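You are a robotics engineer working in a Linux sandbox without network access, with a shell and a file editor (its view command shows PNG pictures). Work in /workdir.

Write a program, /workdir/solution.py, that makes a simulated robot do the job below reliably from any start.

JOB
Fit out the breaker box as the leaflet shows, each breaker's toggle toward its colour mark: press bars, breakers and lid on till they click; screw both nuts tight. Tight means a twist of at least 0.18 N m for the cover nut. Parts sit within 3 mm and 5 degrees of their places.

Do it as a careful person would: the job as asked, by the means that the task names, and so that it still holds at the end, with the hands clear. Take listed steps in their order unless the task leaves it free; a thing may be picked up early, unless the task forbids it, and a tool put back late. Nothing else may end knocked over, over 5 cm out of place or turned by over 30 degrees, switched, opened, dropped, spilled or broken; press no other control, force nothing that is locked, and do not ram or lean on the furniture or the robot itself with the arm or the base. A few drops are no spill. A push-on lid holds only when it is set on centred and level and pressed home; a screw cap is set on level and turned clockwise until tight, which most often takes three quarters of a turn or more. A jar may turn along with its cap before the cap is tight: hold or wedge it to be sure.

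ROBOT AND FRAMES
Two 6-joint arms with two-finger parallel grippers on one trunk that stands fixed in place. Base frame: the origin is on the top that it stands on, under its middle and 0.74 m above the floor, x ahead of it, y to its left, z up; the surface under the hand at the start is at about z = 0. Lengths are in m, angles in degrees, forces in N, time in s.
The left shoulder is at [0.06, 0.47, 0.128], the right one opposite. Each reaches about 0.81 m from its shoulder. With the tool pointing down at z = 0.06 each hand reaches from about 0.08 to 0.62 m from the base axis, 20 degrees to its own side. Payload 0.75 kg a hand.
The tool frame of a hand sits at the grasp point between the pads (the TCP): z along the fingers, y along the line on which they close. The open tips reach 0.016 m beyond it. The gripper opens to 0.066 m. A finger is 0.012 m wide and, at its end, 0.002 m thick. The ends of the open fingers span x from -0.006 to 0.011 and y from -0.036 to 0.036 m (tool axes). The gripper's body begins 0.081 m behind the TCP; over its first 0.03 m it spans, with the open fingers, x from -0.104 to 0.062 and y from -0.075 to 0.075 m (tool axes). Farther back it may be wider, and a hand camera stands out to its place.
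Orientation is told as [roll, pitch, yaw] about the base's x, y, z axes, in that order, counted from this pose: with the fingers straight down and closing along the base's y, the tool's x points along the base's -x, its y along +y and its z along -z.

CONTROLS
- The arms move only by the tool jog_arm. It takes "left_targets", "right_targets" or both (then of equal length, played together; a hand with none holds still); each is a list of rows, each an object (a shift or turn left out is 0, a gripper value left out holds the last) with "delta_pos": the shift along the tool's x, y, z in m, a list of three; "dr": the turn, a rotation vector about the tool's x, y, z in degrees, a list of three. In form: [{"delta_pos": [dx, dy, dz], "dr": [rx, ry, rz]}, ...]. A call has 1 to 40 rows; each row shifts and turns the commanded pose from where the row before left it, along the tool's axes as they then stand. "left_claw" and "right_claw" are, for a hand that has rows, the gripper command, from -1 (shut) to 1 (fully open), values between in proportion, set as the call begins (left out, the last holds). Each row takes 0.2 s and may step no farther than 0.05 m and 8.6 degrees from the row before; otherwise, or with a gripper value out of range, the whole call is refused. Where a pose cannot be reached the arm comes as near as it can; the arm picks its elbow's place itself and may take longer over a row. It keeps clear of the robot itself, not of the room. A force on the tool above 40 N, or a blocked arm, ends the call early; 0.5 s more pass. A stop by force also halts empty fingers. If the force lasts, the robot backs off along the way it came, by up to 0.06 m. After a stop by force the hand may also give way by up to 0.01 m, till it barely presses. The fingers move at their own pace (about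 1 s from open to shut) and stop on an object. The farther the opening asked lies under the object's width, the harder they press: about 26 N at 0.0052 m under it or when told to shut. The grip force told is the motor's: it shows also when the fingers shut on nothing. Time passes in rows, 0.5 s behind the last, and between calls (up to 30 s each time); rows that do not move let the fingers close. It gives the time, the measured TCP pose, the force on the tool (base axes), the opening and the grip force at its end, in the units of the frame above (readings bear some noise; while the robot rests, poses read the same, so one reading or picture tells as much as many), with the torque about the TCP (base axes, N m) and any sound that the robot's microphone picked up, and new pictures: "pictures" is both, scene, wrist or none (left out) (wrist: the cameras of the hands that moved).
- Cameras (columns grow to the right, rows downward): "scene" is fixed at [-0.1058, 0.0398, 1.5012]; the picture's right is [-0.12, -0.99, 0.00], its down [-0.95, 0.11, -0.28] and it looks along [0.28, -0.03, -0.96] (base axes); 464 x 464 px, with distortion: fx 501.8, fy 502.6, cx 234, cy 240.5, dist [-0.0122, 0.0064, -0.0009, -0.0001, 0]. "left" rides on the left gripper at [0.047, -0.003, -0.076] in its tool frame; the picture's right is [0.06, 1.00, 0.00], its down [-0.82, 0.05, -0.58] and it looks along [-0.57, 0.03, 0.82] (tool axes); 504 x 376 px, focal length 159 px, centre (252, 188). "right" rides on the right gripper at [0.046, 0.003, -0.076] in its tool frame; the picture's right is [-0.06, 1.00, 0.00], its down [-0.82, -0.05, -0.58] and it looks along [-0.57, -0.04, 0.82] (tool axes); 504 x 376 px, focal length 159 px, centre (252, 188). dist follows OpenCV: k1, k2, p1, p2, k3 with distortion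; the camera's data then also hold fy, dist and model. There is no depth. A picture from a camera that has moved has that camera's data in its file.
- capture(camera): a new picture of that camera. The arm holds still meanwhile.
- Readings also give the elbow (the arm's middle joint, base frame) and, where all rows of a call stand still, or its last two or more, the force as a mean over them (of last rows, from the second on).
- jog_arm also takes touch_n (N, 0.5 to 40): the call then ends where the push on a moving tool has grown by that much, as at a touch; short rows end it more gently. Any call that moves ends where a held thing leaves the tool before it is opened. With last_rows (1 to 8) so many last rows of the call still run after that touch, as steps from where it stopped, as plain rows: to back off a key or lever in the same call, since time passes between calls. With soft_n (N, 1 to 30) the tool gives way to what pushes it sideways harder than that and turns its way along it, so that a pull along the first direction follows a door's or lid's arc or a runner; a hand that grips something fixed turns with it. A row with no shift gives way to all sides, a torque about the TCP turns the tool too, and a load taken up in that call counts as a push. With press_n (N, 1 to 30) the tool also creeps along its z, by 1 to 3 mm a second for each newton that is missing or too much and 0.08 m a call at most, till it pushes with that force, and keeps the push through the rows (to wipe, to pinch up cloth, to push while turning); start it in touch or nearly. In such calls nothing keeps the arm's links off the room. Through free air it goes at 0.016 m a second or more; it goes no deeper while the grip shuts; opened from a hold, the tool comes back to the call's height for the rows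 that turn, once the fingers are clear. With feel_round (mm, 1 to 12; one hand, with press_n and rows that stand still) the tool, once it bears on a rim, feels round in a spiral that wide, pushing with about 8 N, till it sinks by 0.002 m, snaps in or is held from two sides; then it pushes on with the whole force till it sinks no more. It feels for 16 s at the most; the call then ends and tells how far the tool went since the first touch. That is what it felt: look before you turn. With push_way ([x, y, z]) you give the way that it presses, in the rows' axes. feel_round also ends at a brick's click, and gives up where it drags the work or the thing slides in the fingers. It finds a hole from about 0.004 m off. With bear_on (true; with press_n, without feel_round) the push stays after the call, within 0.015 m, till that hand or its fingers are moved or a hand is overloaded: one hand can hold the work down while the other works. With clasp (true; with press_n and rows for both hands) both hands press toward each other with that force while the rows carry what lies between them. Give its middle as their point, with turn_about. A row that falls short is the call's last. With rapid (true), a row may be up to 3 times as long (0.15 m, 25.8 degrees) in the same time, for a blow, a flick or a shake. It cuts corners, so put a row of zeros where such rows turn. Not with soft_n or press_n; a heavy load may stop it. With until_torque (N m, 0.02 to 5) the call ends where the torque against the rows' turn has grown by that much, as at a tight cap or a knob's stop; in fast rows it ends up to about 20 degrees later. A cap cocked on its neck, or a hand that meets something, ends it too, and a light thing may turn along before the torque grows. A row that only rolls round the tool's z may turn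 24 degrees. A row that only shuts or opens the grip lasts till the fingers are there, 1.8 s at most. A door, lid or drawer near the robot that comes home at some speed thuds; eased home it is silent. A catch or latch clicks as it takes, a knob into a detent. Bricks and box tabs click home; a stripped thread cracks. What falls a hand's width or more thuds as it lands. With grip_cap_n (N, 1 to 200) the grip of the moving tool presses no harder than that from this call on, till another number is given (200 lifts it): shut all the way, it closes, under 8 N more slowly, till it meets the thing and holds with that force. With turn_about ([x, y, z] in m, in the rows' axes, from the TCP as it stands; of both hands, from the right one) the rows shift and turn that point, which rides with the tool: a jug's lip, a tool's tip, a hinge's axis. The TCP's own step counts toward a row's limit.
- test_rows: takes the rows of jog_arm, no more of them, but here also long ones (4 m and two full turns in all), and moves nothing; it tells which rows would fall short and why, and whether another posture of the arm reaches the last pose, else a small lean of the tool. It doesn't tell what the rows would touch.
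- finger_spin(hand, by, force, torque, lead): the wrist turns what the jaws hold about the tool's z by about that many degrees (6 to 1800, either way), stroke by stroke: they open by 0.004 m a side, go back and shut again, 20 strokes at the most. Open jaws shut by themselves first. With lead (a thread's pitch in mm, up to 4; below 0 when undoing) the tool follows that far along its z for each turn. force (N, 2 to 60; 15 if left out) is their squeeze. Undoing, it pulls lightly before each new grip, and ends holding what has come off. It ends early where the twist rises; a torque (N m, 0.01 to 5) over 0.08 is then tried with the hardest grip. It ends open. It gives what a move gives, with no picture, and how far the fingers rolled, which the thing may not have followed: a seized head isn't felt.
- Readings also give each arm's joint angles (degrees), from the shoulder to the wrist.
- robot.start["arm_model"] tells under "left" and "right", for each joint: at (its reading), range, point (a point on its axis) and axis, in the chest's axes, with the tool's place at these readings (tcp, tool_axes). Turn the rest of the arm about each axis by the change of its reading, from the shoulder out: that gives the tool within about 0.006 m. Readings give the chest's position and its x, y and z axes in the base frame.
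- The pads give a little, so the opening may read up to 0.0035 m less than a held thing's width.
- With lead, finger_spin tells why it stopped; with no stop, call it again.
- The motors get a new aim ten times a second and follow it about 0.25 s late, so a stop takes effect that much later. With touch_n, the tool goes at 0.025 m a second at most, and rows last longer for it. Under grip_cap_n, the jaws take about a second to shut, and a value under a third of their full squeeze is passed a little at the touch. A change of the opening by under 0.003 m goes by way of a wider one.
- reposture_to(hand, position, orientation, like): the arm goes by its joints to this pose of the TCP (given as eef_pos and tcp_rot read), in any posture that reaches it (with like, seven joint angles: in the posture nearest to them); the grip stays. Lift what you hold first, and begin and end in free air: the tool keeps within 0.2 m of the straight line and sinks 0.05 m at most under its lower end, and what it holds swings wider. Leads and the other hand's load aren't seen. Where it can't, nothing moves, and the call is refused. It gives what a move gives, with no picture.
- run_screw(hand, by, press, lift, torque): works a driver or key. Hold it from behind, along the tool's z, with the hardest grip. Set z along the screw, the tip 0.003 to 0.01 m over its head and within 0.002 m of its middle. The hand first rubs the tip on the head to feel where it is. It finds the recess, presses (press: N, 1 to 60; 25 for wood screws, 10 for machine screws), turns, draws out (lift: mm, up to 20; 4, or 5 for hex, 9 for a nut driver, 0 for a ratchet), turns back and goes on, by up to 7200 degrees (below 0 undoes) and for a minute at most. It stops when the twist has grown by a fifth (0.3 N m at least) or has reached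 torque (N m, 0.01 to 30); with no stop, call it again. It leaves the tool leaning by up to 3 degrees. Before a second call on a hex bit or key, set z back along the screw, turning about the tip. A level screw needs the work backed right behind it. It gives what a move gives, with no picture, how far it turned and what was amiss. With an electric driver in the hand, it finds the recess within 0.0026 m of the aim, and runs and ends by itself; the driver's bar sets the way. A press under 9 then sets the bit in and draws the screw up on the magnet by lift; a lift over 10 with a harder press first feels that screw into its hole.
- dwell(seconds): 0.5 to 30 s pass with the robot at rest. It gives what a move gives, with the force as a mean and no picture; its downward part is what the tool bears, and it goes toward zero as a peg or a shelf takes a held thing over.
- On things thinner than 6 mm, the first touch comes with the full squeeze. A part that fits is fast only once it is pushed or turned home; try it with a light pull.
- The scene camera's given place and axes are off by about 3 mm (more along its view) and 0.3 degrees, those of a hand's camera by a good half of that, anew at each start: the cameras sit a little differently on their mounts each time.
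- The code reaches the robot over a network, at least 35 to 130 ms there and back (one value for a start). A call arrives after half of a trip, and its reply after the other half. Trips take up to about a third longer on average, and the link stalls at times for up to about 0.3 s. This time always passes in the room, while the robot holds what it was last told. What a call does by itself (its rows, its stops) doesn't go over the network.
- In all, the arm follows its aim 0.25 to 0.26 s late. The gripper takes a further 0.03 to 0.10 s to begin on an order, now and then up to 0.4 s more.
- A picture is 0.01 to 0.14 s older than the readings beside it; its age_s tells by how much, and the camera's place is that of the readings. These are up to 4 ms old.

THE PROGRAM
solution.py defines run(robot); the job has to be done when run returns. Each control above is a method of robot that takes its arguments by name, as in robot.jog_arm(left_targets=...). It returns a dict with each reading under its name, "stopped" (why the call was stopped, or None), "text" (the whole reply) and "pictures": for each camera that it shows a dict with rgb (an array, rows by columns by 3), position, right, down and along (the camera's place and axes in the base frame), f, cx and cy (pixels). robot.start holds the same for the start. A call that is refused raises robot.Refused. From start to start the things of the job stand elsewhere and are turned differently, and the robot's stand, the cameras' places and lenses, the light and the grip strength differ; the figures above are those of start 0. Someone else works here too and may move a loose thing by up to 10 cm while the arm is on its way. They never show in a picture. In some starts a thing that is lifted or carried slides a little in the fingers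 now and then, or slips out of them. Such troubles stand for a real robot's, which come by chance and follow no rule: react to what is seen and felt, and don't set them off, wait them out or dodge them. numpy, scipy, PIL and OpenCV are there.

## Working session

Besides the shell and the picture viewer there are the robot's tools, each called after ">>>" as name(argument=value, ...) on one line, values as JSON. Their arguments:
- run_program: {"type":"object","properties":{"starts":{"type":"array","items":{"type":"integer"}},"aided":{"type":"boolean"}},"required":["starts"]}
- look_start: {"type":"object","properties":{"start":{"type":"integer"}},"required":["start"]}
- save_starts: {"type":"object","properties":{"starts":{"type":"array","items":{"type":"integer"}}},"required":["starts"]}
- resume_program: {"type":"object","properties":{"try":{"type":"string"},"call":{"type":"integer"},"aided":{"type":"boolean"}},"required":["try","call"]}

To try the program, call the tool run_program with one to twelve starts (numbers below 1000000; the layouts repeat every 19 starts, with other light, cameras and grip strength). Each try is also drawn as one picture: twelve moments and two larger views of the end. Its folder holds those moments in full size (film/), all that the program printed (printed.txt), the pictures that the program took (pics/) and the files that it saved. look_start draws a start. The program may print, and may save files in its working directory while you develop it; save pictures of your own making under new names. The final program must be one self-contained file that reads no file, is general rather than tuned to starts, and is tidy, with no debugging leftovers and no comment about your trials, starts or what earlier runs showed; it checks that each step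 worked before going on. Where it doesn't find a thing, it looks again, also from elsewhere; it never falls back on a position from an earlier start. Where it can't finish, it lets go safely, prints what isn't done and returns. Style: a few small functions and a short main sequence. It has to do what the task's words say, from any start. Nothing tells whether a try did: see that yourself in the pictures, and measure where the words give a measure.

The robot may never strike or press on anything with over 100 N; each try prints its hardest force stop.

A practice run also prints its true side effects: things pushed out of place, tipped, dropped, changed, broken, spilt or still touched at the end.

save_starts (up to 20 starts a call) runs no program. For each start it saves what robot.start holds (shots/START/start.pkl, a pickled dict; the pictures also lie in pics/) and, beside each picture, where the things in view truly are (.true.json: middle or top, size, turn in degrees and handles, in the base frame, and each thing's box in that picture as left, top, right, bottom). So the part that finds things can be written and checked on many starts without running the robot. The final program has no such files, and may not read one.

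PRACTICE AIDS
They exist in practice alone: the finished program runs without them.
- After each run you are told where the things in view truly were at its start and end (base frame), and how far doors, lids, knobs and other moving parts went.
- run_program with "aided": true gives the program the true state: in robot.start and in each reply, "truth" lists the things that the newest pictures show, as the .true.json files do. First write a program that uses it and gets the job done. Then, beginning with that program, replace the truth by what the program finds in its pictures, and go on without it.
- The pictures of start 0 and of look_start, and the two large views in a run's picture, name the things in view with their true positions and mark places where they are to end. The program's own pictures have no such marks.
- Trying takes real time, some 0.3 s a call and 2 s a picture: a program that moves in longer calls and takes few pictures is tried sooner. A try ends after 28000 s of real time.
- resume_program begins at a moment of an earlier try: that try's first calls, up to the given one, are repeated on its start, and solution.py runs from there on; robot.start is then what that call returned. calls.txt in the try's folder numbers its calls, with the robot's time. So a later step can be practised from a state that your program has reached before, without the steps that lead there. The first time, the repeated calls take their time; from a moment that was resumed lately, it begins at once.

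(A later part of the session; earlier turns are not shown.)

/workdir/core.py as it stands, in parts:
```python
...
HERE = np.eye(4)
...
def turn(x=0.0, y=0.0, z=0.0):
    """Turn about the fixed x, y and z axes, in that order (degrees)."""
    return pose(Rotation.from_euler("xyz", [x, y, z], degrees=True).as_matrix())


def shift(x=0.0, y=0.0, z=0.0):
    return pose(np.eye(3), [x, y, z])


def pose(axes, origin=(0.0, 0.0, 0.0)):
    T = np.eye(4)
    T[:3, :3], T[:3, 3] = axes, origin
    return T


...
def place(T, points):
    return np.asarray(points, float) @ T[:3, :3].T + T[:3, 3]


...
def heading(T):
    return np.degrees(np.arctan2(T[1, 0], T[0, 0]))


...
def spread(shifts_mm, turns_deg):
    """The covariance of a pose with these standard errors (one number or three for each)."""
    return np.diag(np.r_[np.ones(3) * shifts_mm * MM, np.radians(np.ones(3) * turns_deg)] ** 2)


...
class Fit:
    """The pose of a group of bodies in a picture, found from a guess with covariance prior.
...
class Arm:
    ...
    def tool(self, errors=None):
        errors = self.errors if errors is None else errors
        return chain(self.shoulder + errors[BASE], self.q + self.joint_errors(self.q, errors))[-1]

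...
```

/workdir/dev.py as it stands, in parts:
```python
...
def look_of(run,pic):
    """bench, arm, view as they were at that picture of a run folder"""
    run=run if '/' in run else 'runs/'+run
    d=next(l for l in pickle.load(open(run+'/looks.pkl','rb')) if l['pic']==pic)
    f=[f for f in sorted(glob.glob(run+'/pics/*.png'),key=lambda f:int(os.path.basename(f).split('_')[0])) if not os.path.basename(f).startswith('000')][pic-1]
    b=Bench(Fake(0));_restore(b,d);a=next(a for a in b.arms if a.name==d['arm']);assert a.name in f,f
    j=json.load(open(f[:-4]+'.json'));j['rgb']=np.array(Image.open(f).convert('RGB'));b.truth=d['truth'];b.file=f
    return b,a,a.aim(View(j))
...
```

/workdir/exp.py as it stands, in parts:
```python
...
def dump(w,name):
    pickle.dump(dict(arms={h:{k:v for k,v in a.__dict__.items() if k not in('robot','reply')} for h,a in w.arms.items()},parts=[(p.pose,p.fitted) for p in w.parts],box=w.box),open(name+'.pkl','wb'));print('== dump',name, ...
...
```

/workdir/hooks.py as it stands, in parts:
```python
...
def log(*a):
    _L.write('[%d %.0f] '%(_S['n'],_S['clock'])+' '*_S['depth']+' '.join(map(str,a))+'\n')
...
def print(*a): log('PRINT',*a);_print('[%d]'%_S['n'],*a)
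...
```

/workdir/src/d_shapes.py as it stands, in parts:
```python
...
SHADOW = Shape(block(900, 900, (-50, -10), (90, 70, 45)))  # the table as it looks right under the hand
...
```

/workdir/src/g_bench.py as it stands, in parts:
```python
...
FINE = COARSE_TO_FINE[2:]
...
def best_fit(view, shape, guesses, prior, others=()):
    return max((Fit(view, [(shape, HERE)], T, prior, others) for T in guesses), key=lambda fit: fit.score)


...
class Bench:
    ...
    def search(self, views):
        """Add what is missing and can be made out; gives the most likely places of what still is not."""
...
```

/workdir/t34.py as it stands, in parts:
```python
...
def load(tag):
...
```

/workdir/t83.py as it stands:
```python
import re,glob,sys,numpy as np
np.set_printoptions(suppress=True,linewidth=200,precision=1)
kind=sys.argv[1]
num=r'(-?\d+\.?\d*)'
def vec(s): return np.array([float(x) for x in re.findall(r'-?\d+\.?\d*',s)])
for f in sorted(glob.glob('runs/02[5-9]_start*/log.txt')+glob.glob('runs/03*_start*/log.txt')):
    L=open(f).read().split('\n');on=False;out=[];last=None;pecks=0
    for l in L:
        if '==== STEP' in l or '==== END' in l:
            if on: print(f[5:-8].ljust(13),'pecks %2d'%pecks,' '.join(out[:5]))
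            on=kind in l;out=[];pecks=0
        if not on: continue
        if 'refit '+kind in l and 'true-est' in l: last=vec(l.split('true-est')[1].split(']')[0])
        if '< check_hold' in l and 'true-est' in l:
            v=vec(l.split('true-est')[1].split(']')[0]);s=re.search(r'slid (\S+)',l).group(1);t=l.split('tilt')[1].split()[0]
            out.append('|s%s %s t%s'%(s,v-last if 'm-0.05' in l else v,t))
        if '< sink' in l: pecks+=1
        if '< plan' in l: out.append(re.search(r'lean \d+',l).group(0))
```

```bash
cd /workdir; ls runs | grep -c "^032"; ls runs | grep "^032" | head -3; grep -n "STEP\|PRINT\|< plan\|STOCK earth\|check_hold\|refit earth" runs/033_start126/log.txt | head -70 | cut -c1-215
```

```text
0
118:      STOCK earth bar [ 522.8 -239.1    9.5] yaw 159.9 tilt 1.8 | true-est [ 6.5  1.8 -0.3] yaw -20 tilt 0
122:[69 126] ==== STEP 0 earth bar open 0 cpu 83
123:[69 126] < plan earth bar right cost 2.2 lean 10 w 12 final True from [ 522.8 -239.1    9.5] yaw 159.9 tilt 1.8 to [242.6  74.7  13. ] yaw 0.3 tilt 0.0 cpu 0.8
128:[72 165]  refit earth bar 0.40 (0.40) [ 1.   2.  -0.2] [1.2 1.2 0.2] | true-est [ 5.2  0.1 -0.1] yaw -20 tilt 0
134:[75 168]  refit earth bar 0.40 (0.40) [ 0.2  0.7 -0.5] [ 0.1  0.  -0. ] | true-est [ 5.  -0.6  0.4] yaw -20 tilt 0
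139:[79 174]  < check_hold m-0.05 slid 1.1 far 0.41 | true-est [ 4.8 -0.7  1.5] yaw -21 tilt 0 cpu 0.2
146:[81 182]   < check_hold m0.04 slid 0.0 far 0.40 | true-est [ 4.6  2.1 -2.3] yaw -180 tilt 1 cpu 0.2
154:[85 186]   < check_hold m0.12 slid 0.0 far 0.37 | true-est [ 4.3  2.4 -2.8] yaw -180 tilt 1 cpu 0.2
169:[95 196]   < check_hold m0.07 slid 0.0 far 0.29 | true-est [ 5.1  2.9 -2. ] yaw -180 tilt 5 cpu 0.2
205:[122 224]   < check_hold m0.07 slid 0.0 far 0.34 | true-est [ 3.6  3.1 -2.1] yaw -180 tilt 6 cpu 0.2
240:[148 253]   < check_hold m0.07 slid 0.0 far 0.30 | true-est [ 3.3  3.  -1.7] yaw -180 tilt 6 cpu 0.2
277:[176 283]   < check_hold m0.07 slid 0.0 far 0.26 | true-est [ 3.9  2.8 -1. ] yaw -180 tilt 6 cpu 0.2
311:[201 310]   < check_hold m0.07 slid 0.0 far 0.33 | true-est [ 4.8  1.6 -1.2] yaw -180 tilt 4 cpu 0.2
347:[228 339]   < check_hold m0.07 slid 0.6 far 0.34 | true-est [ 5.   0.8 -1. ] yaw -180 tilt 4 cpu 0.2
349:[228 339] PRINT Mishap: the earth bar does not go in.
397:      STOCK earth bar [ 523.5 -236.7    5. ] yaw 159.8 tilt 0.1 | true-est [5.5 0.7 4.3] yaw -20 tilt 0
401:[256 392] < plan earth bar right cost 3.0 lean 10 w 12 final True from [ 523.5 -236.7    9. ] yaw 159.8 tilt 0.1 to [242.6  74.7  13. ] yaw -179.7 tilt 0.0 cpu 0.7
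406:[259 402]  refit earth bar 0.36 (0.36) [-0.5 -1.  -0.1] [ 0.1 -0.   0.1] | true-est [6.  1.7 0.3] yaw -20 tilt 0
413:[263 405]  refit earth bar 0.29 (0.29) [-0.5  0.1 -0.4] [-0.   0.1  0.2] | true-est [6.4 1.6 0.7] yaw -20 tilt 0
419:[268 412]  < check_hold m-0.05 slid 7.5 far 0.41 | true-est [5.7 2.2 7.9] yaw -21 tilt 0 cpu 0.2
421:[268 412] PRINT Mishap: the earth bar has slid in the fingers.
466:      STOCK earth bar [ 522.2 -240.6    9.9] yaw 159.1 tilt 1.8 | true-est [ 6.8  3.3 -0.6] yaw -20 tilt 0
468:[287 443] < plan earth bar right cost 3.1 lean 10 w 12 final True from [ 522.2 -240.6    9.9] yaw 159.1 tilt 1.8 to [242.6  74.7  13. ] yaw -179.7 tilt 0.0 cpu 0.8
472:[289 454]  refit earth bar 0.38 (0.38) [ 0.3  1.3 -0.1] [ 1.8 -0.1  0.9] | true-est [ 6.5  2.3 -0.6] yaw -20 tilt 0
479:[293 458]  refit earth bar 0.27 (0.27) [-0.3  0.5 -0.3] [0.  0.1 0.3] | true-est [ 6.8  1.8 -0.2] yaw -20 tilt 0
485:[298 464]  < check_hold m-0.05 slid 7.8 far 0.42 | true-est [6.2 2.6 8.1] yaw -21 tilt 1 cpu 0.2
487:[298 464] PRINT Mishap: the earth bar has slid in the fingers.
528:      STOCK earth bar [ 522.5 -240.5    8.2] yaw 160.2 tilt 1.1 | true-est [6.6 2.7 1.1] yaw -20 tilt 0
530:[313 490] < plan earth bar right cost 2.9 lean 10 w 12 final True from [ 522.5 -240.5    9.6] yaw -19.8 tilt 1.1 to [242.6  74.7  13. ] yaw -179.7 tilt 0.0 cpu 0.9
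534:[315 497]  refit earth bar 0.41 (0.41) [-1.1  1.2 -0. ] [-0.9  0.7 -0.1] | true-est [ 7.6  1.3 -0.3] yaw -20 tilt 0
540:[318 500]  refit earth bar 0.27 (0.27) [-0.2  0.1 -0.3] [-0.  -0.  -0.1] | true-est [ 7.8  1.3 -0. ] yaw -20 tilt 0
546:[323 506]  < check_hold m-0.05 slid 5.4 far 0.35 | true-est [7.4 1.8 5.2] yaw -21 tilt 1 cpu 0.3
553:[325 514]   < check_hold m0.04 slid 0.0 far 0.34 | true-est [ 4.9 -0.5 -3.5] yaw -180 tilt 3 cpu 0.2
560:[328 516]   < check_hold m0.12 slid 0.0 far 0.33 | true-est [ 5.2  0.  -2.6] yaw -180 tilt 3 cpu 0.2
570:[333 524] ==== STEP 1 neutral bar open 0 cpu 104
571:[333 524] < plan neutral bar right cost 1.9 lean 0 w 12 final True from [ 449.8 -135.7    9.6] yaw 30.1 tilt 1.4 to [243.1 -25.3  13. ] yaw 0.3 tilt 0.0 cpu 0.7
587:[343 542]  < check_hold m-0.05 slid 0.7 far 0.35 | true-est [4.2 2.6 1.3] yaw -150 tilt 1 cpu 0.2
594:[345 546]   < check_hold m0.04 slid 0.0 far 0.36 | true-est [ 4.3  1.  -3. ] yaw -180 tilt 1 cpu 0.2
601:[348 549]   < check_hold m0.12 slid 0.0 far 0.34 | true-est [ 4.4  1.7 -3.1] yaw -180 tilt 0 cpu 0.2
611:[353 556] ==== STEP 2 main block open 0 cpu 108
612:[353 556] < plan main block right cost 2.3 lean 20 w 45 final True from [ 520.4 -346.3    9.7] yaw 83.7 tilt 1.2 to [310.6  88.8  16.4] yaw 0.3 tilt 0.0 cpu 0.5
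628:[364 572]  < check_hold m-0.05 slid 0.1 far 0.76 | true-est [6.6 2.2 6.1] yaw 84 tilt 1 cpu 0.3
635:[366 577]   < check_hold m0.04 slid 1.5 far 0.63 | true-est [ 4.8  0.6 -0.8] yaw 1 tilt 1 cpu 0.3
644:[371 583]   < check_hold m0.12 slid 0.0 far 0.64 | true-est [ 4.8  0.8 -0.4] yaw 0 tilt 1 cpu 0.3
656:[378 594] ==== STEP 3 blue breaker open 0 cpu 111
657:[378 594] < plan blue breaker right cost 1.8 lean 20 w 45 final True from [ 292.2 -371.8    9.6] yaw 0.3 tilt 0.7 to [310.7  61.5  16.4] yaw 0.3 tilt 0.0 cpu 0.8
674:[389 612]  < check_hold m-0.05 slid 0.5 far 0.46 | true-est [6.  2.8 4. ] yaw -1 tilt 1 cpu 0.3
681:[391 617]   < check_hold m0.04 slid 0.0 far 0.52 | true-est [ 4.   0.4 -0.1] yaw 0 tilt 1 cpu 0.3
690:[396 623]   < check_hold m0.12 slid 0.0 far 0.44 | true-est [ 4.5 -0.2 -0.4] yaw 0 tilt 1 cpu 0.3
747:[436 698] ==== STEP 4 red breaker open 0 cpu 120
748:[436 698] < plan red breaker right cost 1.6 lean 15 w 45 final True from [ 438.4 -253.     9.1] yaw 0.1 tilt 0.2 to [310.8  43.3  16.4] yaw 0.3 tilt 0.0 cpu 0.8
768:[449 718]  < check_hold m-0.05 slid 0.6 far 0.69 | true-est [5.3 1.6 5.5] yaw 0 tilt 1 cpu 0.3
775:[451 723]   < check_hold m0.04 slid 0.0 far 0.39 | true-est [ 4.6  0.8 -0.1] yaw 0 tilt 1 cpu 0.3
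784:[456 729]   < check_hold m0.12 slid 0.0 far 0.39 | true-est [ 4.7 -0.3  0.9] yaw 0 tilt 0 cpu 0.3
793:[460 736] ==== STEP 5 yellow breaker open 0 cpu 125
794:[460 736] < plan yellow breaker right cost 1.4 lean 15 w 45 final True from [ 439.  -311.     9.6] yaw 0.1 tilt 0.8 to [310.9  25.1  16.4] yaw 0.3 tilt 0.0 cpu 1.0
811:[472 753]  < check_hold m-0.05 slid 0.3 far 0.69 | true-est [6.4 1.4 5.6] yaw 0 tilt 1 cpu 0.3
818:[474 758]   < check_hold m0.04 slid 0.0 far 0.44 | true-est [ 4.5  0.2 -0. ] yaw 0 tilt 1 cpu 0.3
827:[479 764]   < check_hold m0.12 slid 0.0 far 0.49 | true-est [ 4.6 -0.   0.7] yaw 0 tilt 0 cpu 0.3
836:[483 771] ==== STEP 6 yellow breaker open 0 cpu 130
837:[483 771] < plan yellow breaker right cost 1.3 lean 10 w 45 final True from [ 294.2 -251.3    9.3] yaw 0.2 tilt 0.4 to [311.    6.9  16.4] yaw 0.3 tilt 0.0 cpu 0.7
856:[495 787]  < check_hold m-0.05 slid 0.6 far 0.65 | true-est [4.6 0.9 2.5] yaw 0 tilt 1 cpu 0.3
863:[497 791]   < check_hold m0.04 slid 0.0 far 0.51 | true-est [4.1 0.  0.5] yaw 0 tilt 1 cpu 0.3
872:[502 798]   < check_hold m0.12 slid 0.0 far 0.51 | true-est [ 4.1  0.1 -0.1] yaw 0 tilt 0 cpu 0.3
881:[506 804] ==== STEP 7 blue breaker open 0 cpu 135
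882:[506 804] < plan blue breaker right cost 1.2 lean 10 w 45 final True from [ 438.1 -191.9    9.1] yaw -179.8 tilt 0.1 to [311.  -11.3  16.4] yaw 0.3 tilt 0.0 cpu 0.5
888:[508 812] < plan blue breaker right cost 1.2 lean 10 w 45 final True from [ 440.  -191.2    9.2] yaw 0.1 tilt 0.6 to [311.  -11.3  16.4] yaw 0.3 tilt 0.0 cpu 0.5
903:[518 829]  < check_hold m-0.05 slid 1.4 far 0.67 | true-est [5.  1.5 4. ] yaw 0 tilt 0 cpu 0.3
910:[520 833]   < check_hold m0.04 slid 0.0 far 0.51 | true-est [4.1 0.4 0.6] yaw 0 tilt 1 cpu 0.3
918:[524 839]   < check_hold m0.12 slid 0.0 far 0.48 | true-est [ 4.4 -0.1  0.8] yaw 0 tilt 0 cpu 0.3
```

```bash
cd /workdir; cat lg.py; for d in runs/033_*; do echo -n "${d#runs/} lid: "; grep -h "ident lid" $d/log.txt | sed 's/.*ident lid \([0-9.]*\).*/\1/' | sort -rn | head -2 | tr '\n' ' '; echo -n " refit "; grep -h "refit lid" $d/log.txt | sed 's/.*refit lid \([0-9.]*\).*/\1/' | tr '\n' ' '; echo; done; python3 t83.py lid | grep 033 | cut -c1-40
```

```text
import sys,re
run,a,b=sys.argv[1],int(sys.argv[2]),int(sys.argv[3]);keep=sys.argv[4] if len(sys.argv)>4 else '';drop=sys.argv[5] if len(sys.argv)>5 else '$^'
n=0
for l in open(f'runs/{run}/log.txt'):
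    m=re.match(r'\[(\d+) ',l)
    if m: n=int(m.group(1))
    if a<=n<=b and re.search(keep,l) and not re.search(drop,l):
        l=re.sub(r' cpu 0\.\d','',l.rstrip());l=re.sub(r"'grip_cap_n'",'cap',l);l=re.sub(r"'(left|right)_claw': (-?\d\.\d\d?)\d*",r'claw \2',l);l=re.sub(r' +',' ',l).replace('[ ','[').replace(' ]',']').replace('. jog ','').replace('. ',' ').replace('.]',']')
        print(l[:200])
033_start121 lid: 0.40 0.36  refit 0.44 0.38 0.46 0.38 
033_start122 lid: 0.58 0.24  refit 0.43 0.39 
033_start123 lid: 0.59 0.36  refit 0.55 0.53 
033_start124 lid: 0.58 0.32  refit 0.56 0.54 
033_start125 lid: 0.57 0.28  refit 0.56 0.56 
033_start126 lid: 0.56 0.31  refit 0.45 0.44 
033_start127 lid: 0.55 0.34  refit 0.56 0.58 
033_start128 lid: 0.59 0.33  refit 0.51 0.50 
033_start129 lid: 0.57 0.27  refit 0.54 0.53 
033_start130 lid: 0.58 0.23  refit 0.48 0.42 
033_start131 lid: 0.56 0.29  refit 0.52 0.53 
033_start140 lid: 0.53 0.28  refit 0.59 0.46 
033_start121  pecks  1 lean 5 lean 5 |s0
033_start122  pecks  2 lean 0 |s0.1 [ 0.
033_start123  pecks  1 lean 5 |s0.3 [ 0.
033_start124  pecks  1 lean 0 |s0.7 [ 0.
033_start125  pecks  1 lean 5 |s0.6 [ 0.
033_start126  pecks  1 lean 5 |s0.2 [-0.
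033_start127  pecks  1 lean 0 |s0.3 [ 0.
033_start128  pecks  2 lean 15 |s0.2 [ 0
033_start129  pecks  2 lean 0 |s0.2 [-0.
033_start130  pecks  1 lean 25 |s0.3 [-0
033_start131  pecks  1 lean 0 |s0.1 [-0.
033_start140  pecks  1 lean 5 |s0.3 [ 0.
```

```bash
cd /workdir; cat > t98.py <<'E'
import re,glob,numpy as np
np.set_printoptions(suppress=True,precision=1,linewidth=200)
Z=[];B=[]
for f in sorted(glob.glob('runs/02[6-9]_*/log.txt')+glob.glob('runs/03*/log.txt')):
    run=f.split('/')[1];kind=None;zs=[];ref=[];bars=[]
    for l in open(f):
        m=re.search(r'< plan (.*?) (left|right) cost .* final (\w+) from \[(.*?)\] yaw \S+ tilt (\S+)',l)
        if m: kind,arm,fin,p=m[1],m[2],m[3],np.array(m[4].split(),float);ref=[];first=True;tilt=float(m[5])
        m=re.search(r'refit (.*?) [\d.]+ \(.*?\) \[(.*?)\] \[.*true-est \[(.*?)\]',l)
        if m and m[1]==kind: ref.append(float(m[3].split()[2]))
        m=re.search(r'check_hold m(\S+) slid (\S+) .*true-est \[(.*?)\]',l)
        if m:
            e=np.array(m[3].split(),float)
            if m[1]=='-0.05':
                s=float(m[2]);e0=e
                if 'breaker' in kind and s<2: zs.append(e[2])
            if m[1]=='0.12' and 'bar' in kind and tilt<30: B.append((run,kind,arm,p,s,e0[2],e[2]))
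    if zs: Z.append((np.mean(zs),np.std(zs),run))
Z.sort();print('breaker z err per run',np.array([z[0] for z in Z]));print([z[2] for z in Z[-4:]],'within-run sd',np.median([z[1] for z in Z]))
print('bar slid',np.sort([b[4] for b in B])[-15:]);print('bar z err at box',np.percentile([b[6] for b in B],[0,2,10,50,90,98,100]))
zr={z[2]:z[0] for z in Z}
for g in ('02','03'):
    X=np.array([(zr[b[0]],b[6]) for b in B if b[2]=='right' and b[0].startswith(g) and b[0] in zr]);print(g,len(X),'slope',np.polyfit(X[:,0],X[:,1],1).round(2).tolist(),'sd',X[:,1].std().round(2))
E
python3 t98.py; python3 t83.py bar 2>/dev/null | grep -c . ; sed -n 1,30p t83.py
```

```text
breaker z err per run [-1.2 -1.2 -1.1 -1.  -0.9 -0.9 -0.8 -0.8 -0.6 -0.6 -0.6 -0.5 -0.4 -0.3 -0.3 -0.1 -0.1 -0.   0.   0.1  0.2  0.3  0.3  0.4  0.4  0.4  0.5  0.5  0.6  0.6  0.7  0.8  0.8  0.9  0.9  1.   1.   1.   1.1
  1.1  1.1  1.2  1.2  1.2  1.3  1.3  1.3  1.3  1.4  1.4  1.5  1.5  1.6  1.7  1.7  1.8  2.   2.   2.   2.5  2.8  2.8  2.9  3.2  3.6  3.7  3.8  3.8  4.   4.4  4.8]
['027_start72', '030_start107', '026_start50', '028_start88'] within-run sd 0.4290473547908916
bar slid [1.4 1.4 1.5 1.6 1.6 2.  2.2 2.3 2.4 2.5 3.1 3.4 3.6 5.4 6.7]
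bar z err at box [-3.7 -2.7 -1.7 -0.3  0.7  1.3  2.1]
02 52 slope [-0.06, -0.43] sd 0.85
03 27 slope [-0.26, -0.72] sd 1.06
0
import re,glob,sys,numpy as np
np.set_printoptions(suppress=True,linewidth=200,precision=1)
kind=sys.argv[1]
num=r'(-?\d+\.?\d*)'
def vec(s): return np.array([float(x) for x in re.findall(r'-?\d+\.?\d*',s)])
for f in sorted(glob.glob('runs/02[5-9]_start*/log.txt')+glob.glob('runs/03*_start*/log.txt')):
    L=open(f).read().split('\n');on=False;out=[];last=None;pecks=0
    for l in L:
        if '==== STEP' in l or '==== END' in l:
            if on: print(f[5:-8].ljust(13),'pecks %2d'%pecks,' '.join(out[:5]))
            on=kind in l;out=[];pecks=0
        if not on: continue
        if 'refit '+kind in l and 'true-est' in l: last=vec(l.split('true-est')[1].split(']')[0])
        if '< check_hold' in l and 'true-est' in l:
            v=vec(l.split('true-est')[1].split(']')[0]);s=re.search(r'slid (\S+)',l).group(1);t=l.split('tilt')[1].split()[0]
            out.append('|s%s %s t%s'%(s,v-last if 'm-0.05' in l else v,t))
        if '< sink' in l: pecks+=1
        if '< plan' in l: out.append(re.search(r'lean \d+',l).group(0))
```

```bash
cd /workdir; diff <(sed -n '/^def refit/,/^def inspect/p' old/src_028/h_job.py) <(sed -n '/^def refit/,/^def inspect/p' src/h_job.py); cat > t99.py <<'E'
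from dev import *
import multiprocessing as mp,re
cv2.setNumThreads(1)
def refit2(bench, view, thing, prior, sz, keep):
    shape, bodies = thing.kind.shape, bench.bodies(thing)
    fit, others = max(((best_fit(view, shape, [thing.pose], prior, others), others) for others in (bodies, bodies + [(SHADOW, HERE)])), key=lambda pair: pair[0].score)
    if fit.pose[2, 2] > 0.995:
        level = shift(*fit.pose[:2, 3], keep*thing.pose[2, 3]+(1-keep)*fit.pose[2,3]) @ turn(z=heading(fit.pose))
        flat = Fit(view, [(shape, HERE)], level, spread((1.5, 1.5, sz), (0.4, 0.4, 2)), others, FINE)
        fit = flat if flat.score > fit.score - 0.04 else fit
    thing.pose=fit.pose
VARS=[(.8,1),(1.5,1),(2.5,1),(.8,.5),(1.5,.5),(1.5,0)]
def ev(run):
    out=[];c=None
    for l in open(f'runs/{run}/log.txt'):
        m=re.search(r'look pic (\d+)',l)
        if m: pic=int(m[1])
        m=re.search(r'< plan (.*?) (left|right) cost .* final (\w+) from \[(.*?)\] yaw \S+ tilt (\S+)',l)
        if m: c=dict(kind=m[1],p=np.array(m[4].split(),float),pics=[],slid=0) if m[3]=='True' and float(m[5])<8 and ('bar' in m[1] or m[1] in('lid','comb','nut')) else None
        if not c: continue
        if 'refit '+c['kind'] in l and pic not in c['pics']: c['pics'].append(pic)
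        m=re.search(r'check_hold m(\S+) slid (\S+) .*true-est \[(.*?)\]',l)
        if m and m[1]=='-0.05': c['lift']=pic
        if m and m[1]=='0.12' and len(c['pics'])==2:
            e=float(m[3].split()[2]);L={x['pic']:x for x in pickle.load(open(f'runs/{run}/looks.pkl','rb'))}
            b,a,_=look_of(run,pic);hz=place(a.tool()@a.hold,[0,0,0])
            b0,a0,_=look_of(run,c['lift']);home=a0.load.home
            # height of the part in the hand: at the box (as the truth has it) against the hold assumed at the grip
            mid=[0,0,a.load.kind.shape.high[2]/2];right=home[2,3]*1e3+e+(place(a.tool()@a.hold,mid)[2]-place(a.tool()@a0.hold,mid)[2])*1e3
            zs=[]
            for sz,keep in VARS:
                P=None
                for p,pr in zip(c['pics'],(4,1.5)):
                    b,a,v=look_of(run,p);t=min((t for t in b.things if t.kind.name==c['kind'] and not t.step),key=lambda t:np.linalg.norm(t.pose[:2,3]*1e3-c['p'][:2]))
                    if P is not None: t.pose=P
                    refit2(b,v,t,spread(pr,pr),sz,keep);P=t.pose
                zs.append(P[2,3]*1e3-right)
            out.append((run,c['kind'],right,zs));c=None
    return out
if __name__=='__main__':
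    runs=sorted(os.path.basename(f) for f in glob.glob('runs/02[89]_*')+glob.glob('runs/03[03]_*'))
    with mp.Pool(2) as p: R=[x for o in p.map(ev,runs,1) for x in o]
    pickle.dump(R,open('t99.pkl','wb'));print(VARS)
    for k in ('bar','lid','comb','nut'):
        X=np.array([r[3] for r in R if k in r[1]]);print(k,len(X),'\n mean',X.mean(0),'\n sd  ',X.std(0),'\n min ',X.min(0),'\n max ',X.max(0))
E
time OMP_NUM_THREADS=1 OPENBLAS_NUM_THREADS=1 timeout 560 python3 t99.py
```

```text
4,5c4,5
<     fit, others = max(((best_fit(view, shape, [thing.pose], prior, others), others) for others in (bodies, bodies + [(SHADOW, HERE)])),
<                       key=lambda pair: pair[0].score)
---
>     fit, others = max(((best_fit(view, shape, [thing.pose], prior, others), others)
>                        for others in (bodies, bodies + [(SHADOW, HERE)])), key=lambda pair: pair[0].score)
7,8c7,8
<         level = shift(*fit.pose[:3, 3]) @ turn(z=heading(fit.pose))
<         flat = Fit(view, [(shape, HERE)], level, spread(1.5, (0.4, 0.4, 2)), others, FINE)
---
>         level = shift(*fit.pose[:2, 3], thing.pose[2, 3]) @ turn(z=heading(fit.pose))
>         flat = Fit(view, [(shape, HERE)], level, spread((1.5, 1.5, 0.8), (0.4, 0.4, 2)), others, FINE)
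[(0.8, 1), (1.5, 1), (2.5, 1), (0.8, 0.5), (1.5, 0.5), (1.5, 0)]
bar 97 
 mean [1.01 0.85 0.69 0.92 0.76 0.69] 
 sd   [1.74 1.61 1.6  1.6  1.59 1.69] 
 min  [-1.89 -1.5  -2.18 -1.62 -1.87 -2.52] 
 max  [7.94 7.14 7.06 7.   7.02 6.92]
lid 48 
 mean [0.65 0.67 0.69 0.66 0.69 0.7 ] 
 sd   [0.43 0.43 0.43 0.43 0.44 0.44] 
 min  [-0.47 -0.23 -0.18 -0.31 -0.2  -0.17] 
 max  [1.35 1.49 1.49 1.48 1.57 1.53]
comb 48 
 mean [-0.05  0.19  0.06 -0.02  0.02  0.03] 
 sd   [1.48 1.27 1.23 1.11 1.17 1.25] 
 min  [-2.84 -2.06 -2.14 -1.99 -2.11 -2.17] 
 max  [3.08 3.52 3.3  3.19 3.29 4.36]
nut 96 
 mean [0.91 0.88 0.82 0.73 0.73 0.6 ] 
 sd   [1.23 1.09 1.   1.06 1.   1.01] 
 min  [-2.18 -1.6  -1.   -1.94 -1.43 -1.69] 
 max  [5.52 5.38 5.12 5.4  5.2  5.06]
real	6m3.315s
user	11m39.243s
sys	0m13.293s
```

```bash
cd /workdir; python3 - <<'E'
import pickle,numpy as np
np.set_printoptions(suppress=True,precision=1,linewidth=200)
R=pickle.load(open('t99.pkl','rb'))
for r in sorted(R,key=lambda r:-r[3][0])[:14]: print(r[0],r[1],'right z %.1f'%r[2],np.array(r[3]))
E
python3 lg.py 033_start126 86 122 "sink|check_hold|jog" | head -40 | cut -c1-150; grep -c "< sink" runs/033_start126/log.txt; grep "STEP\|END" runs/033_start126/log.txt | cut -c1-60
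```

```text
033_start126 earth bar right z 1.3 [7.9 7.1 5.6 7.  6.3 6. ]
030_start97 earth bar right z 2.4 [7.4 7.1 7.1 7.  7.  6.9]
030_start107 neutral bar right z 2.4 [6.5 5.6 5.  5.1 4.8 4.3]
033_start126 nut right z 5.4 [5.5 5.4 5.1 5.4 5.2 5.1]
030_start97 neutral bar right z 3.9 [5.1 4.7 4.6 4.9 4.7 4.7]
029_start94 earth bar right z 3.9 [4.8 4.1 3.6 4.  3.7 3.3]
033_start126 nut right z 4.3 [4.6 3.5 2.2 3.  2.3 1.4]
029_start92 nut right z 8.2 [4.  3.5 2.8 3.2 3.  2.3]
030_start104 neutral bar right z 6.5 [3.9 3.9 3.8 3.9 3.7 3.9]
028_start88 nut right z 4.7 [3.9 3.2 1.9 3.  2.4 1.8]
030_start107 earth bar right z 4.5 [3.8 2.3 1.4 2.3 1.6 1.1]
033_start126 neutral bar right z 5.7 [3.6 3.1 2.3 2.7 2.4 1.9]
033_start126 earth bar right z 5.4 [3.5 2.5 2.  2.5 2.  1.7]
029_start92 earth bar right z 5.9 [3.4 3.3 3.3 3.3 3.1 3.1]
[86 188] r 1 [246.3 72.7 58.2] F [-5 -13 1] Tz 0.03 gap 10.6
[87 188] r 1 [246.4 72.9 58.6] F [-1 -7 6] Tz 0.08 gap 10.6
[88 189] r 1 [246.4 73 58.6] F [0 -7 10] Tz 0.0 gap 10.6
[89 190] r 1 [246.5 73 58.6] F [-4 -14 6] Tz 0.03 gap 10.6
[90 191] r 1 [246.5 73.1 58.7] F [-5 -19 4] Tz -0.1 gap 10.6
[91 193] r 6 [246.4 72.8 56.4] F [0 -6 15] Tz 0.05 gap 10.8
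[92 194] r 3 [246.4 72.8 56.3] F [-2 -14 15] Tz 0.02 gap 10.8
[92 194] < sink h 4.6 off [0.8 -0.6 4.6] [0.2 -0.4 -0.1]
[93 195] r 1 [246.5 72.6 56.4] F [-2 -9 8] Tz -0.08 gap 10.8
[94 196] r 2 [244.3 74.5 62.1] F [-4 -13 -2] Tz 0.0 gap 10.8
[95 196] < check_hold m0.07 slid 0.0 far 0.29 | true-est [5.1 2.9 -2] yaw -180 tilt 5
[96 198] r 1 [242.6 75.9 62.6] F [-4 -9 1] Tz -0.01 gap 10.8
[97 198] r 1 [246.1 75.8 61.8] F [2 8 1] Tz 0.02 gap 10.8
[98 199] r 1 [246.4 73.3 57.7] F [6 14 0] Tz -0.04 gap 10.8
[99 200] r 1 [246.6 73.9 58.7] F [-3 -7 -2] Tz -0.02 gap 10.8
[100 202] r 6 [246.8 75.3 57.1] F [3 6 15] Tz 0.05 gap 10.8
[101 203] r 3 [246.8 75.3 57.2] F [-4 -10 7] Tz 0.0 gap 10.8
[101 203] < sink h 5.3 off [0.4 1.5 5.3] [0.7 -0.2 -0.1]
[102 204] r 1 [246.9 75.2 57.3] F [-3 -7 3] Tz -0.02 gap 10.8
[103 205] r 2 [246.8 74.1 62.9] F [-2 -6 -4] Tz -0.02 gap 10.8
[104 206] r 1 [246.4 72.9 56.8] F [-3 -8 4] Tz 0.02 gap 10.8
[105 207] r 1 [246.9 73.3 56.9] F [-7 -16 2] Tz -0.02 gap 10.8
[106 208] r 1 [246.9 73.5 57] F [-4 -9 6] Tz 0.06 gap 10.8
[107 209] r 1 [246.9 73.6 57.1] F [-4 -12 6] Tz 0.01 gap 10.8
[108 210] r 1 [247 73.8 57.2] F [-4 -9 7] Tz 0.0 gap 10.8
[109 211] r 6 [247.1 74.8 57] F [-4 -7 11] Tz 0.03 gap 10.8
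[110 213] r 3 [247 75.2 57] F [-6 -10 10] Tz -0.02 gap 10.8
[110 213] < sink h 5.2 off [-0.3 1.6 5.2] [0.8 -0.2 -0]
[111 214] r 1 [247.1 75.3 57.2] F [-4 -8 5] Tz 0.02 gap 10.8
[112 214] r 2 [247.2 74.8 61.8] F [-5 -13 -2] Tz -0.03 gap 10.8
[113 215] r 1 [246.8 72.9 59.6] F [-1 -2 2] Tz 0.0 gap 10.8
[114 216] r 1 [246.5 72.8 59.3] F [0 1 -4] Tz 0.01 gap 10.8
[115 217] r 1 [246.1 74.3 59.8] F [2 -0 -3] Tz 0.01 gap 10.8
[116 218] r 1 [245.5 74.6 60.3] F [4 7 -0] Tz -0.03 gap 10.8
[117 219] r 1 [244.9 73.4 59.1] F [8 13 1] Tz 0.06 gap 10.8
[118 221] r 6 [244.9 73.8 56.8] F [3 -0 16] Tz 0.02 gap 10.8
[119 222] r 3 [245.6 75.4 57.1] F [-5 -13 7] Tz 0.05 gap 10.8
[119 222] < sink h 5.5 off [0.2 1.7 5.5] [0.4 -0.1 -0.1]
[120 223] r 1 [245.7 76.4 57.2] F [2 2 6] Tz 0.05 gap 10.8
[121 224] r 2 [244.9 73.2 60.3] F [0 -1 -5] Tz -0.03 gap 10.8
35
[69 126] ==== STEP 0 earth bar open 0 cpu 83
[333 524] ==== STEP 1 neutral bar open 0 cpu 104
[353 556] ==== STEP 2 main block open 0 cpu 108
[378 594] ==== STEP 3 blue breaker open 0 cpu 111
[436 698] ==== STEP 4 red breaker open 0 cpu 120
[460 736] ==== STEP 5 yellow breaker open 0 cpu 125
[483 771] ==== STEP 6 yellow breaker open 0 cpu 130
[506 804] ==== STEP 7 blue breaker open 0 cpu 135
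[531 848] ==== STEP 8 red breaker open 0 cpu 140
[561 901] ==== STEP 9 yellow breaker open 0 cpu 146
[594 961] ==== STEP 10 comb open 0 cpu 151
[938 1485] ==== STEP 11 cover open 0 cpu 187
[969 1532] ==== STEP 12 nut open 0 cpu 192
[1065 1712] ==== STEP 13 nut open 0 cpu 199
[1158 1867] ==== STEP 14 lid open 0 cpu 203
[1189 1921] ==== END cpu 206
```

```bash
cd /workdir; python3 lg.py 033_start126 594 938 "plan|sink|check_hold|> press|HEARD|look_at_seat|PRINT" | cut -c1-150 | head -120
```

```text
[594 961] < plan comb left cost 5.4 lean 25 w 6 final True from [506.7 26.1 10.4] yaw 0.0 tilt 0.6 to [350.9 25.3 50] yaw 0.3 tilt 0.0
[604 980] < check_hold m-0.05 slid 0.3 far 0.47 | true-est [5.5 -1.8 0.6] yaw 0 tilt 0
[606 984] < check_hold m0.04 slid 0.0 far 0.39 | true-est [4.9 -0.9 -1.2] yaw 0 tilt 2
[611 988] < check_hold m0.12 slid 0.0 far 0.39 | true-est [5 -0.4 -1.2] yaw 0 tilt 2
[615 995] l 5 [353.3 29.1 74.3] F [1 0 8] Tz -0.01 gap 4.8 HEARD pop
[616 996] l 3 [353.3 29.1 73.9] F [-5 7 6] Tz 0.03 gap 4.8 HEARD pop, pop
[616 996] < sink h 2.0 off [0.2 -1.3 2] [-0.7 -0.2 0.2]
[620 1002] > look_at_seat
[623 1005] < look_at_seat 0.46 [0.7 -1.7 0] [-0.3 0.2 -0.1] | true-est [5.1 -2.3 1.5] yaw 0 tilt 0 cpu 2.2
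[623 1005] > press yellow breaker y0 push 0
[631 1025] l 6 [318.9 22.1 110.2] F [3 -6 -1] Tz 0.01 gap 0.0 HEARD pop
[632 1026] > press yellow breaker y0 push 0
[638 1034] l 4 [317.4 22 99.5] F [-4 8 6] Tz 0.0 gap 0.0 HEARD snap
[640 1037] > press yellow breaker y-18 push 0
[648 1048] l 7 [319.8 5.2 107.1] F [2 -6 -2] Tz 0.05 gap 0.0 HEARD pop
[649 1049] > press yellow breaker y-18 push 0
[654 1057] l 6 [317.9 2.7 99.6] F [-3 6 6] Tz 0.01 gap 0.0 HEARD snap
[656 1060] > press yellow breaker y0 push 0
[665 1071] > press blue breaker y-36 push 0
[671 1081] l 13 [318.8 -15.2 99.5] F [-6 10 5] Tz 0.02 gap 0.0 HEARD snap
[673 1084] > press red breaker y18 push 0
[682 1096] > press blue breaker y36 push 0
[688 1104] l 4 [319.1 58 99.5] F [0 -0 10] Tz 0.03 gap 0.0 HEARD snap
[690 1107] > press red breaker y-55 push 0
[699 1128] r 6 [312.9 -34.2 115] F [6 10 -0] Tz -0.01 gap 0.0 HEARD pop
[700 1130] > press red breaker y-55 push 0
[706 1137] r 4 [313.8 -35.3 106.2] F [0 -1 11] Tz 0.07 gap 0.0 HEARD snap
[708 1140] > press blue breaker y-36 push 0
[716 1152] r 6 [313.9 -17.8 118.7] F [5 7 -0] Tz 0.01 gap 0.0 HEARD pop
[717 1153] > press blue breaker y-36 push 0
[723 1161] r 8 [315 -16.7 106.6] F [-3 -3 10] Tz -0.03 gap 0.0 HEARD snap
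[725 1164] > press red breaker y-55 push 0
[736 1177] > press yellow breaker y-18 push 0
[743 1188] r 7 [314.4 1.1 120.5] F [6 10 1] Tz 0.05 gap 0.0 HEARD pop
[744 1190] > press yellow breaker y-18 push 0
[750 1198] r 11 [313.8 0.7 107.1] F [-5 -9 2] Tz -0.02 gap 0.0 HEARD snap
[752 1201] > press yellow breaker y0 push 0
[763 1226] l 6 [319.4 22.6 110.5] F [-0 -0 -4] Tz 0.0 gap 0.0 HEARD pop
[764 1227] > press yellow breaker y0 push 0
[772 1236] l 5 [319.4 19.6 99.5] F [-4 5 6] Tz 0.01 gap 0.0 HEARD snap
[774 1239] > press yellow breaker y-18 push 0
[783 1251] > press red breaker y18 push 0
[792 1263] > press blue breaker y-36 push 0
[797 1271] l 12 [318.9 -13.5 99.5] F [-4 8 3] Tz 0.02 gap 0.0 HEARD pop
[798 1272] l 2 [318.9 -13.4 99.5] F [-1 1 9] Tz 0.04 gap 0.0 HEARD snap
[800 1275] > press blue breaker y-36 push 0
[807 1286] l 7 [318.2 -14.5 108.6] F [-0 1 -5] Tz 0.0 gap 0.0 HEARD pop
[808 1288] > press blue breaker y-36 push 0
[814 1296] l 4 [318.5 -13.9 99.5] F [1 -3 12] Tz 0.03 gap 0.0 HEARD snap
[816 1299] > press red breaker y-55 push 0
[825 1321] r 6 [310.9 -35.9 112.7] F [0 0 -4] Tz -0.03 gap 0.0 HEARD pop
[826 1323] > press red breaker y-55 push 0
[832 1330] r 4 [313.9 -35.4 106.2] F [-2 -3 7] Tz 0.01 gap 0.0 HEARD snap
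[834 1333] > press blue breaker y-36 push 0
[842 1344] r 6 [315.7 -18.6 116.9] F [7 11 1] Tz 0.03 gap 0.0 HEARD pop
[843 1345] > press blue breaker y-36 push 0
[849 1354] r 11 [314.4 -18.8 106.7] F [-4 -6 1] Tz -0.01 gap 0.0 HEARD snap
[850 1356] r 6 [314.9 -19 117.7] F [-1 2 -5] Tz 0.0 gap 0.0 HEARD pop
[851 1357] > press blue breaker y-36 push 0
[857 1365] r 4 [313.3 -17.1 106.5] F [4 6 15] Tz 0.0 gap 0.0 HEARD snap
[859 1368] > press red breaker y-55 push 0
[868 1379] r 6 [314.1 -35.9 115.3] F [4 7 -1] Tz 0.02 gap 0.0 HEARD pop
[869 1380] > press red breaker y-55 push 0
[875 1388] r 6 [314 -35 106.2] F [-4 -6 8] Tz 0.07 gap 0.0 HEARD snap
[877 1392] > press blue breaker y-36 push 0
[885 1402] r 6 [314.9 -17.5 114.4] F [3 5 -1] Tz -0.02 gap 0.0 HEARD pop
[886 1403] > press blue breaker y-36 push 0
[891 1410] r 4 [313.6 -18.1 106.6] F [-1 -0 7] Tz -0.02 gap 0.0 HEARD snap
[892 1412] r 6 [313.8 -18.6 118.8] F [5 10 -0] Tz 0.0 gap 0.0 HEARD pop
[893 1413] > press blue breaker y-36 push 0
[900 1423] r 11 [313.4 -17.8 106.8] F [-7 -9 2] Tz -0.02 gap 0.0 HEARD snap
[902 1426] > press red breaker y-55 push 0
[911 1437] > press yellow breaker y-18 push 0
[920 1451] > press yellow breaker y-73 push 0
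[929 1468] > press main block y64 push 0
[936 1482] l 4 [328.1 86.9 99.2] F [0 -2 12] Tz 0.07 gap 0.0 HEARD snap
[938 1485] < plan cover left cost 1.2 lean 5 w 52 final True from [350.2 470.1 9.7] yaw 164.4 tilt 0.2 to [310.9 25.1 22.5] yaw -179.7 tilt 0.0
```

```bash
cd /workdir; python3 lg.py 033_start126 0 68 "find_box|sight|look pic (2|3|4|5|6|7|8|9) " | cut -c1-150; python3 lg.py 033_start126 68 70 "STOCK" | cut -c1-130
```

```text
[0 0] > find_box
[3 6] < find_box [310.9 25.1 9] yaw 0.3 tilt 0.0 cpu 3.3
[5 13] look pic 2 left [335.4 47.3 128.8] yaw -180.0 tilt 9.8
[5 13] sight True 0.61 n757 [-6.6 2.9 5.6] [-2.3 2.9 1.3]
[7 18] look pic 3 left [309.1 39.4 128.2] yaw 90.2 tilt 19.7
[7 18] sight True 0.64 n944 [1.9 0.4 -0.4] [-0.1 -0 0.1]
[9 25] look pic 4 left [322.4 93 109.7] yaw -99.5 tilt 25.2
[9 25] sight True 0.61 n1055 [-0.2 0.7 -0.7] [0.1 -0 0.1]
[11 29] look pic 5 left [286.4 63.3 121.7] yaw -170.6 tilt 31.4
[11 29] sight True 0.69 n1283 [-1.4 0 -2.6] [0.6 0 0.2]
[14 39] look pic 6 right [336.6 1.8 125.9] yaw 179.9 tilt 9.2
[14 39] sight True 0.61 n1235 [-0.8 5.4 -4.9] [-3.2 -5.5 0.8]
[16 44] look pic 7 right [312.1 12.9 128.9] yaw -89.8 tilt 20.0
[16 44] sight True 0.67 n915 [0.5 1.1 -0.9] [-0 -0 -0]
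[18 50] look pic 8 right [324.5 -41.4 112.7] yaw 100.5 tilt 25.5
[18 50] sight True 0.62 n1049 [-0.1 -1.4 -1.2] [-0.1 -0.1 -0.2]
[20 55] look pic 9 right [286.7 -13.6 122] yaw 171.0 tilt 31.5
[20 55] sight True 0.73 n1187 [0 -1.2 -1.2] [-0.4 0.1 -0.3]
 STOCK cover [350.2 470.1 9.7] yaw 164.4 tilt 0.2 | true-est [8.8 -1.9 -1] yaw 164 tilt 0
 STOCK comb [506.7 26.1 10.4] yaw 0.0 tilt 0.6 | true-est [3.3 -1.2 1.1] yaw 0 tilt 0
 STOCK yellow breaker [294.2 -251.3 9.3] yaw 0.2 tilt 0.4 | true-est [5.6 1.4 0] yaw 0 tilt 0
 STOCK yellow breaker [296.5 -190.6 9.3] yaw 0.2 tilt 0.4 | true-est [3.4 0.8 0.1] yaw 0 tilt 0
 STOCK yellow breaker [436.5 -312.6 9.3] yaw -0.0 tilt 0.6 | true-est [8.3 2.3 0] yaw 0 tilt 0
 STOCK red breaker [294.3 -311.2 9.5] yaw 0.2 tilt 0.8 | true-est [5.3 1.5 -0.2] yaw 0 tilt 0
 STOCK red breaker [438.2 -252.3 9.1] yaw 0.1 tilt 0.3 | true-est [6.7 2.1 0.2] yaw 0 tilt 0
 STOCK blue breaker [292.2 -371.8 9.6] yaw 0.3 tilt 0.7 | true-est [7.3 1.6 -0.2] yaw 0 tilt 0
 STOCK blue breaker [440.1 -191.6 9.9] yaw -179.6 tilt 1.3 | true-est [4.2 2.1 -0.6] yaw 0 tilt 0
 STOCK main block [520.4 -346.3 9] yaw 83.7 tilt 1.2 | true-est [10.9 2 0.4] yaw 83 tilt 0
 STOCK lid [274.7 264.3 10.7] yaw 90.2 tilt 1.2 | true-est [6.5 -1.2 -0.9] yaw -90 tilt 0
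 STOCK earth bar [522.8 -239.1 9.5] yaw 159.9 tilt 1.8 | true-est [6.5 1.8 -0.3] yaw -20 tilt 0
 STOCK neutral bar [449.8 -135.7 9.6] yaw 30.1 tilt 1.4 | true-est [4.9 1.8 -0.3] yaw -150 tilt 0
 STOCK nut [533.4 -178.7 9.4] yaw 21.7 tilt 1.4 | true-est [6.6 1.5 0] yaw 36 tilt 0
 STOCK nut [518.2 -91.7 9.6] yaw 21.5 tilt 2.3 | true-est [6.8 1.3 -0.2] yaw -168 tilt 0 cpu 75.3
```

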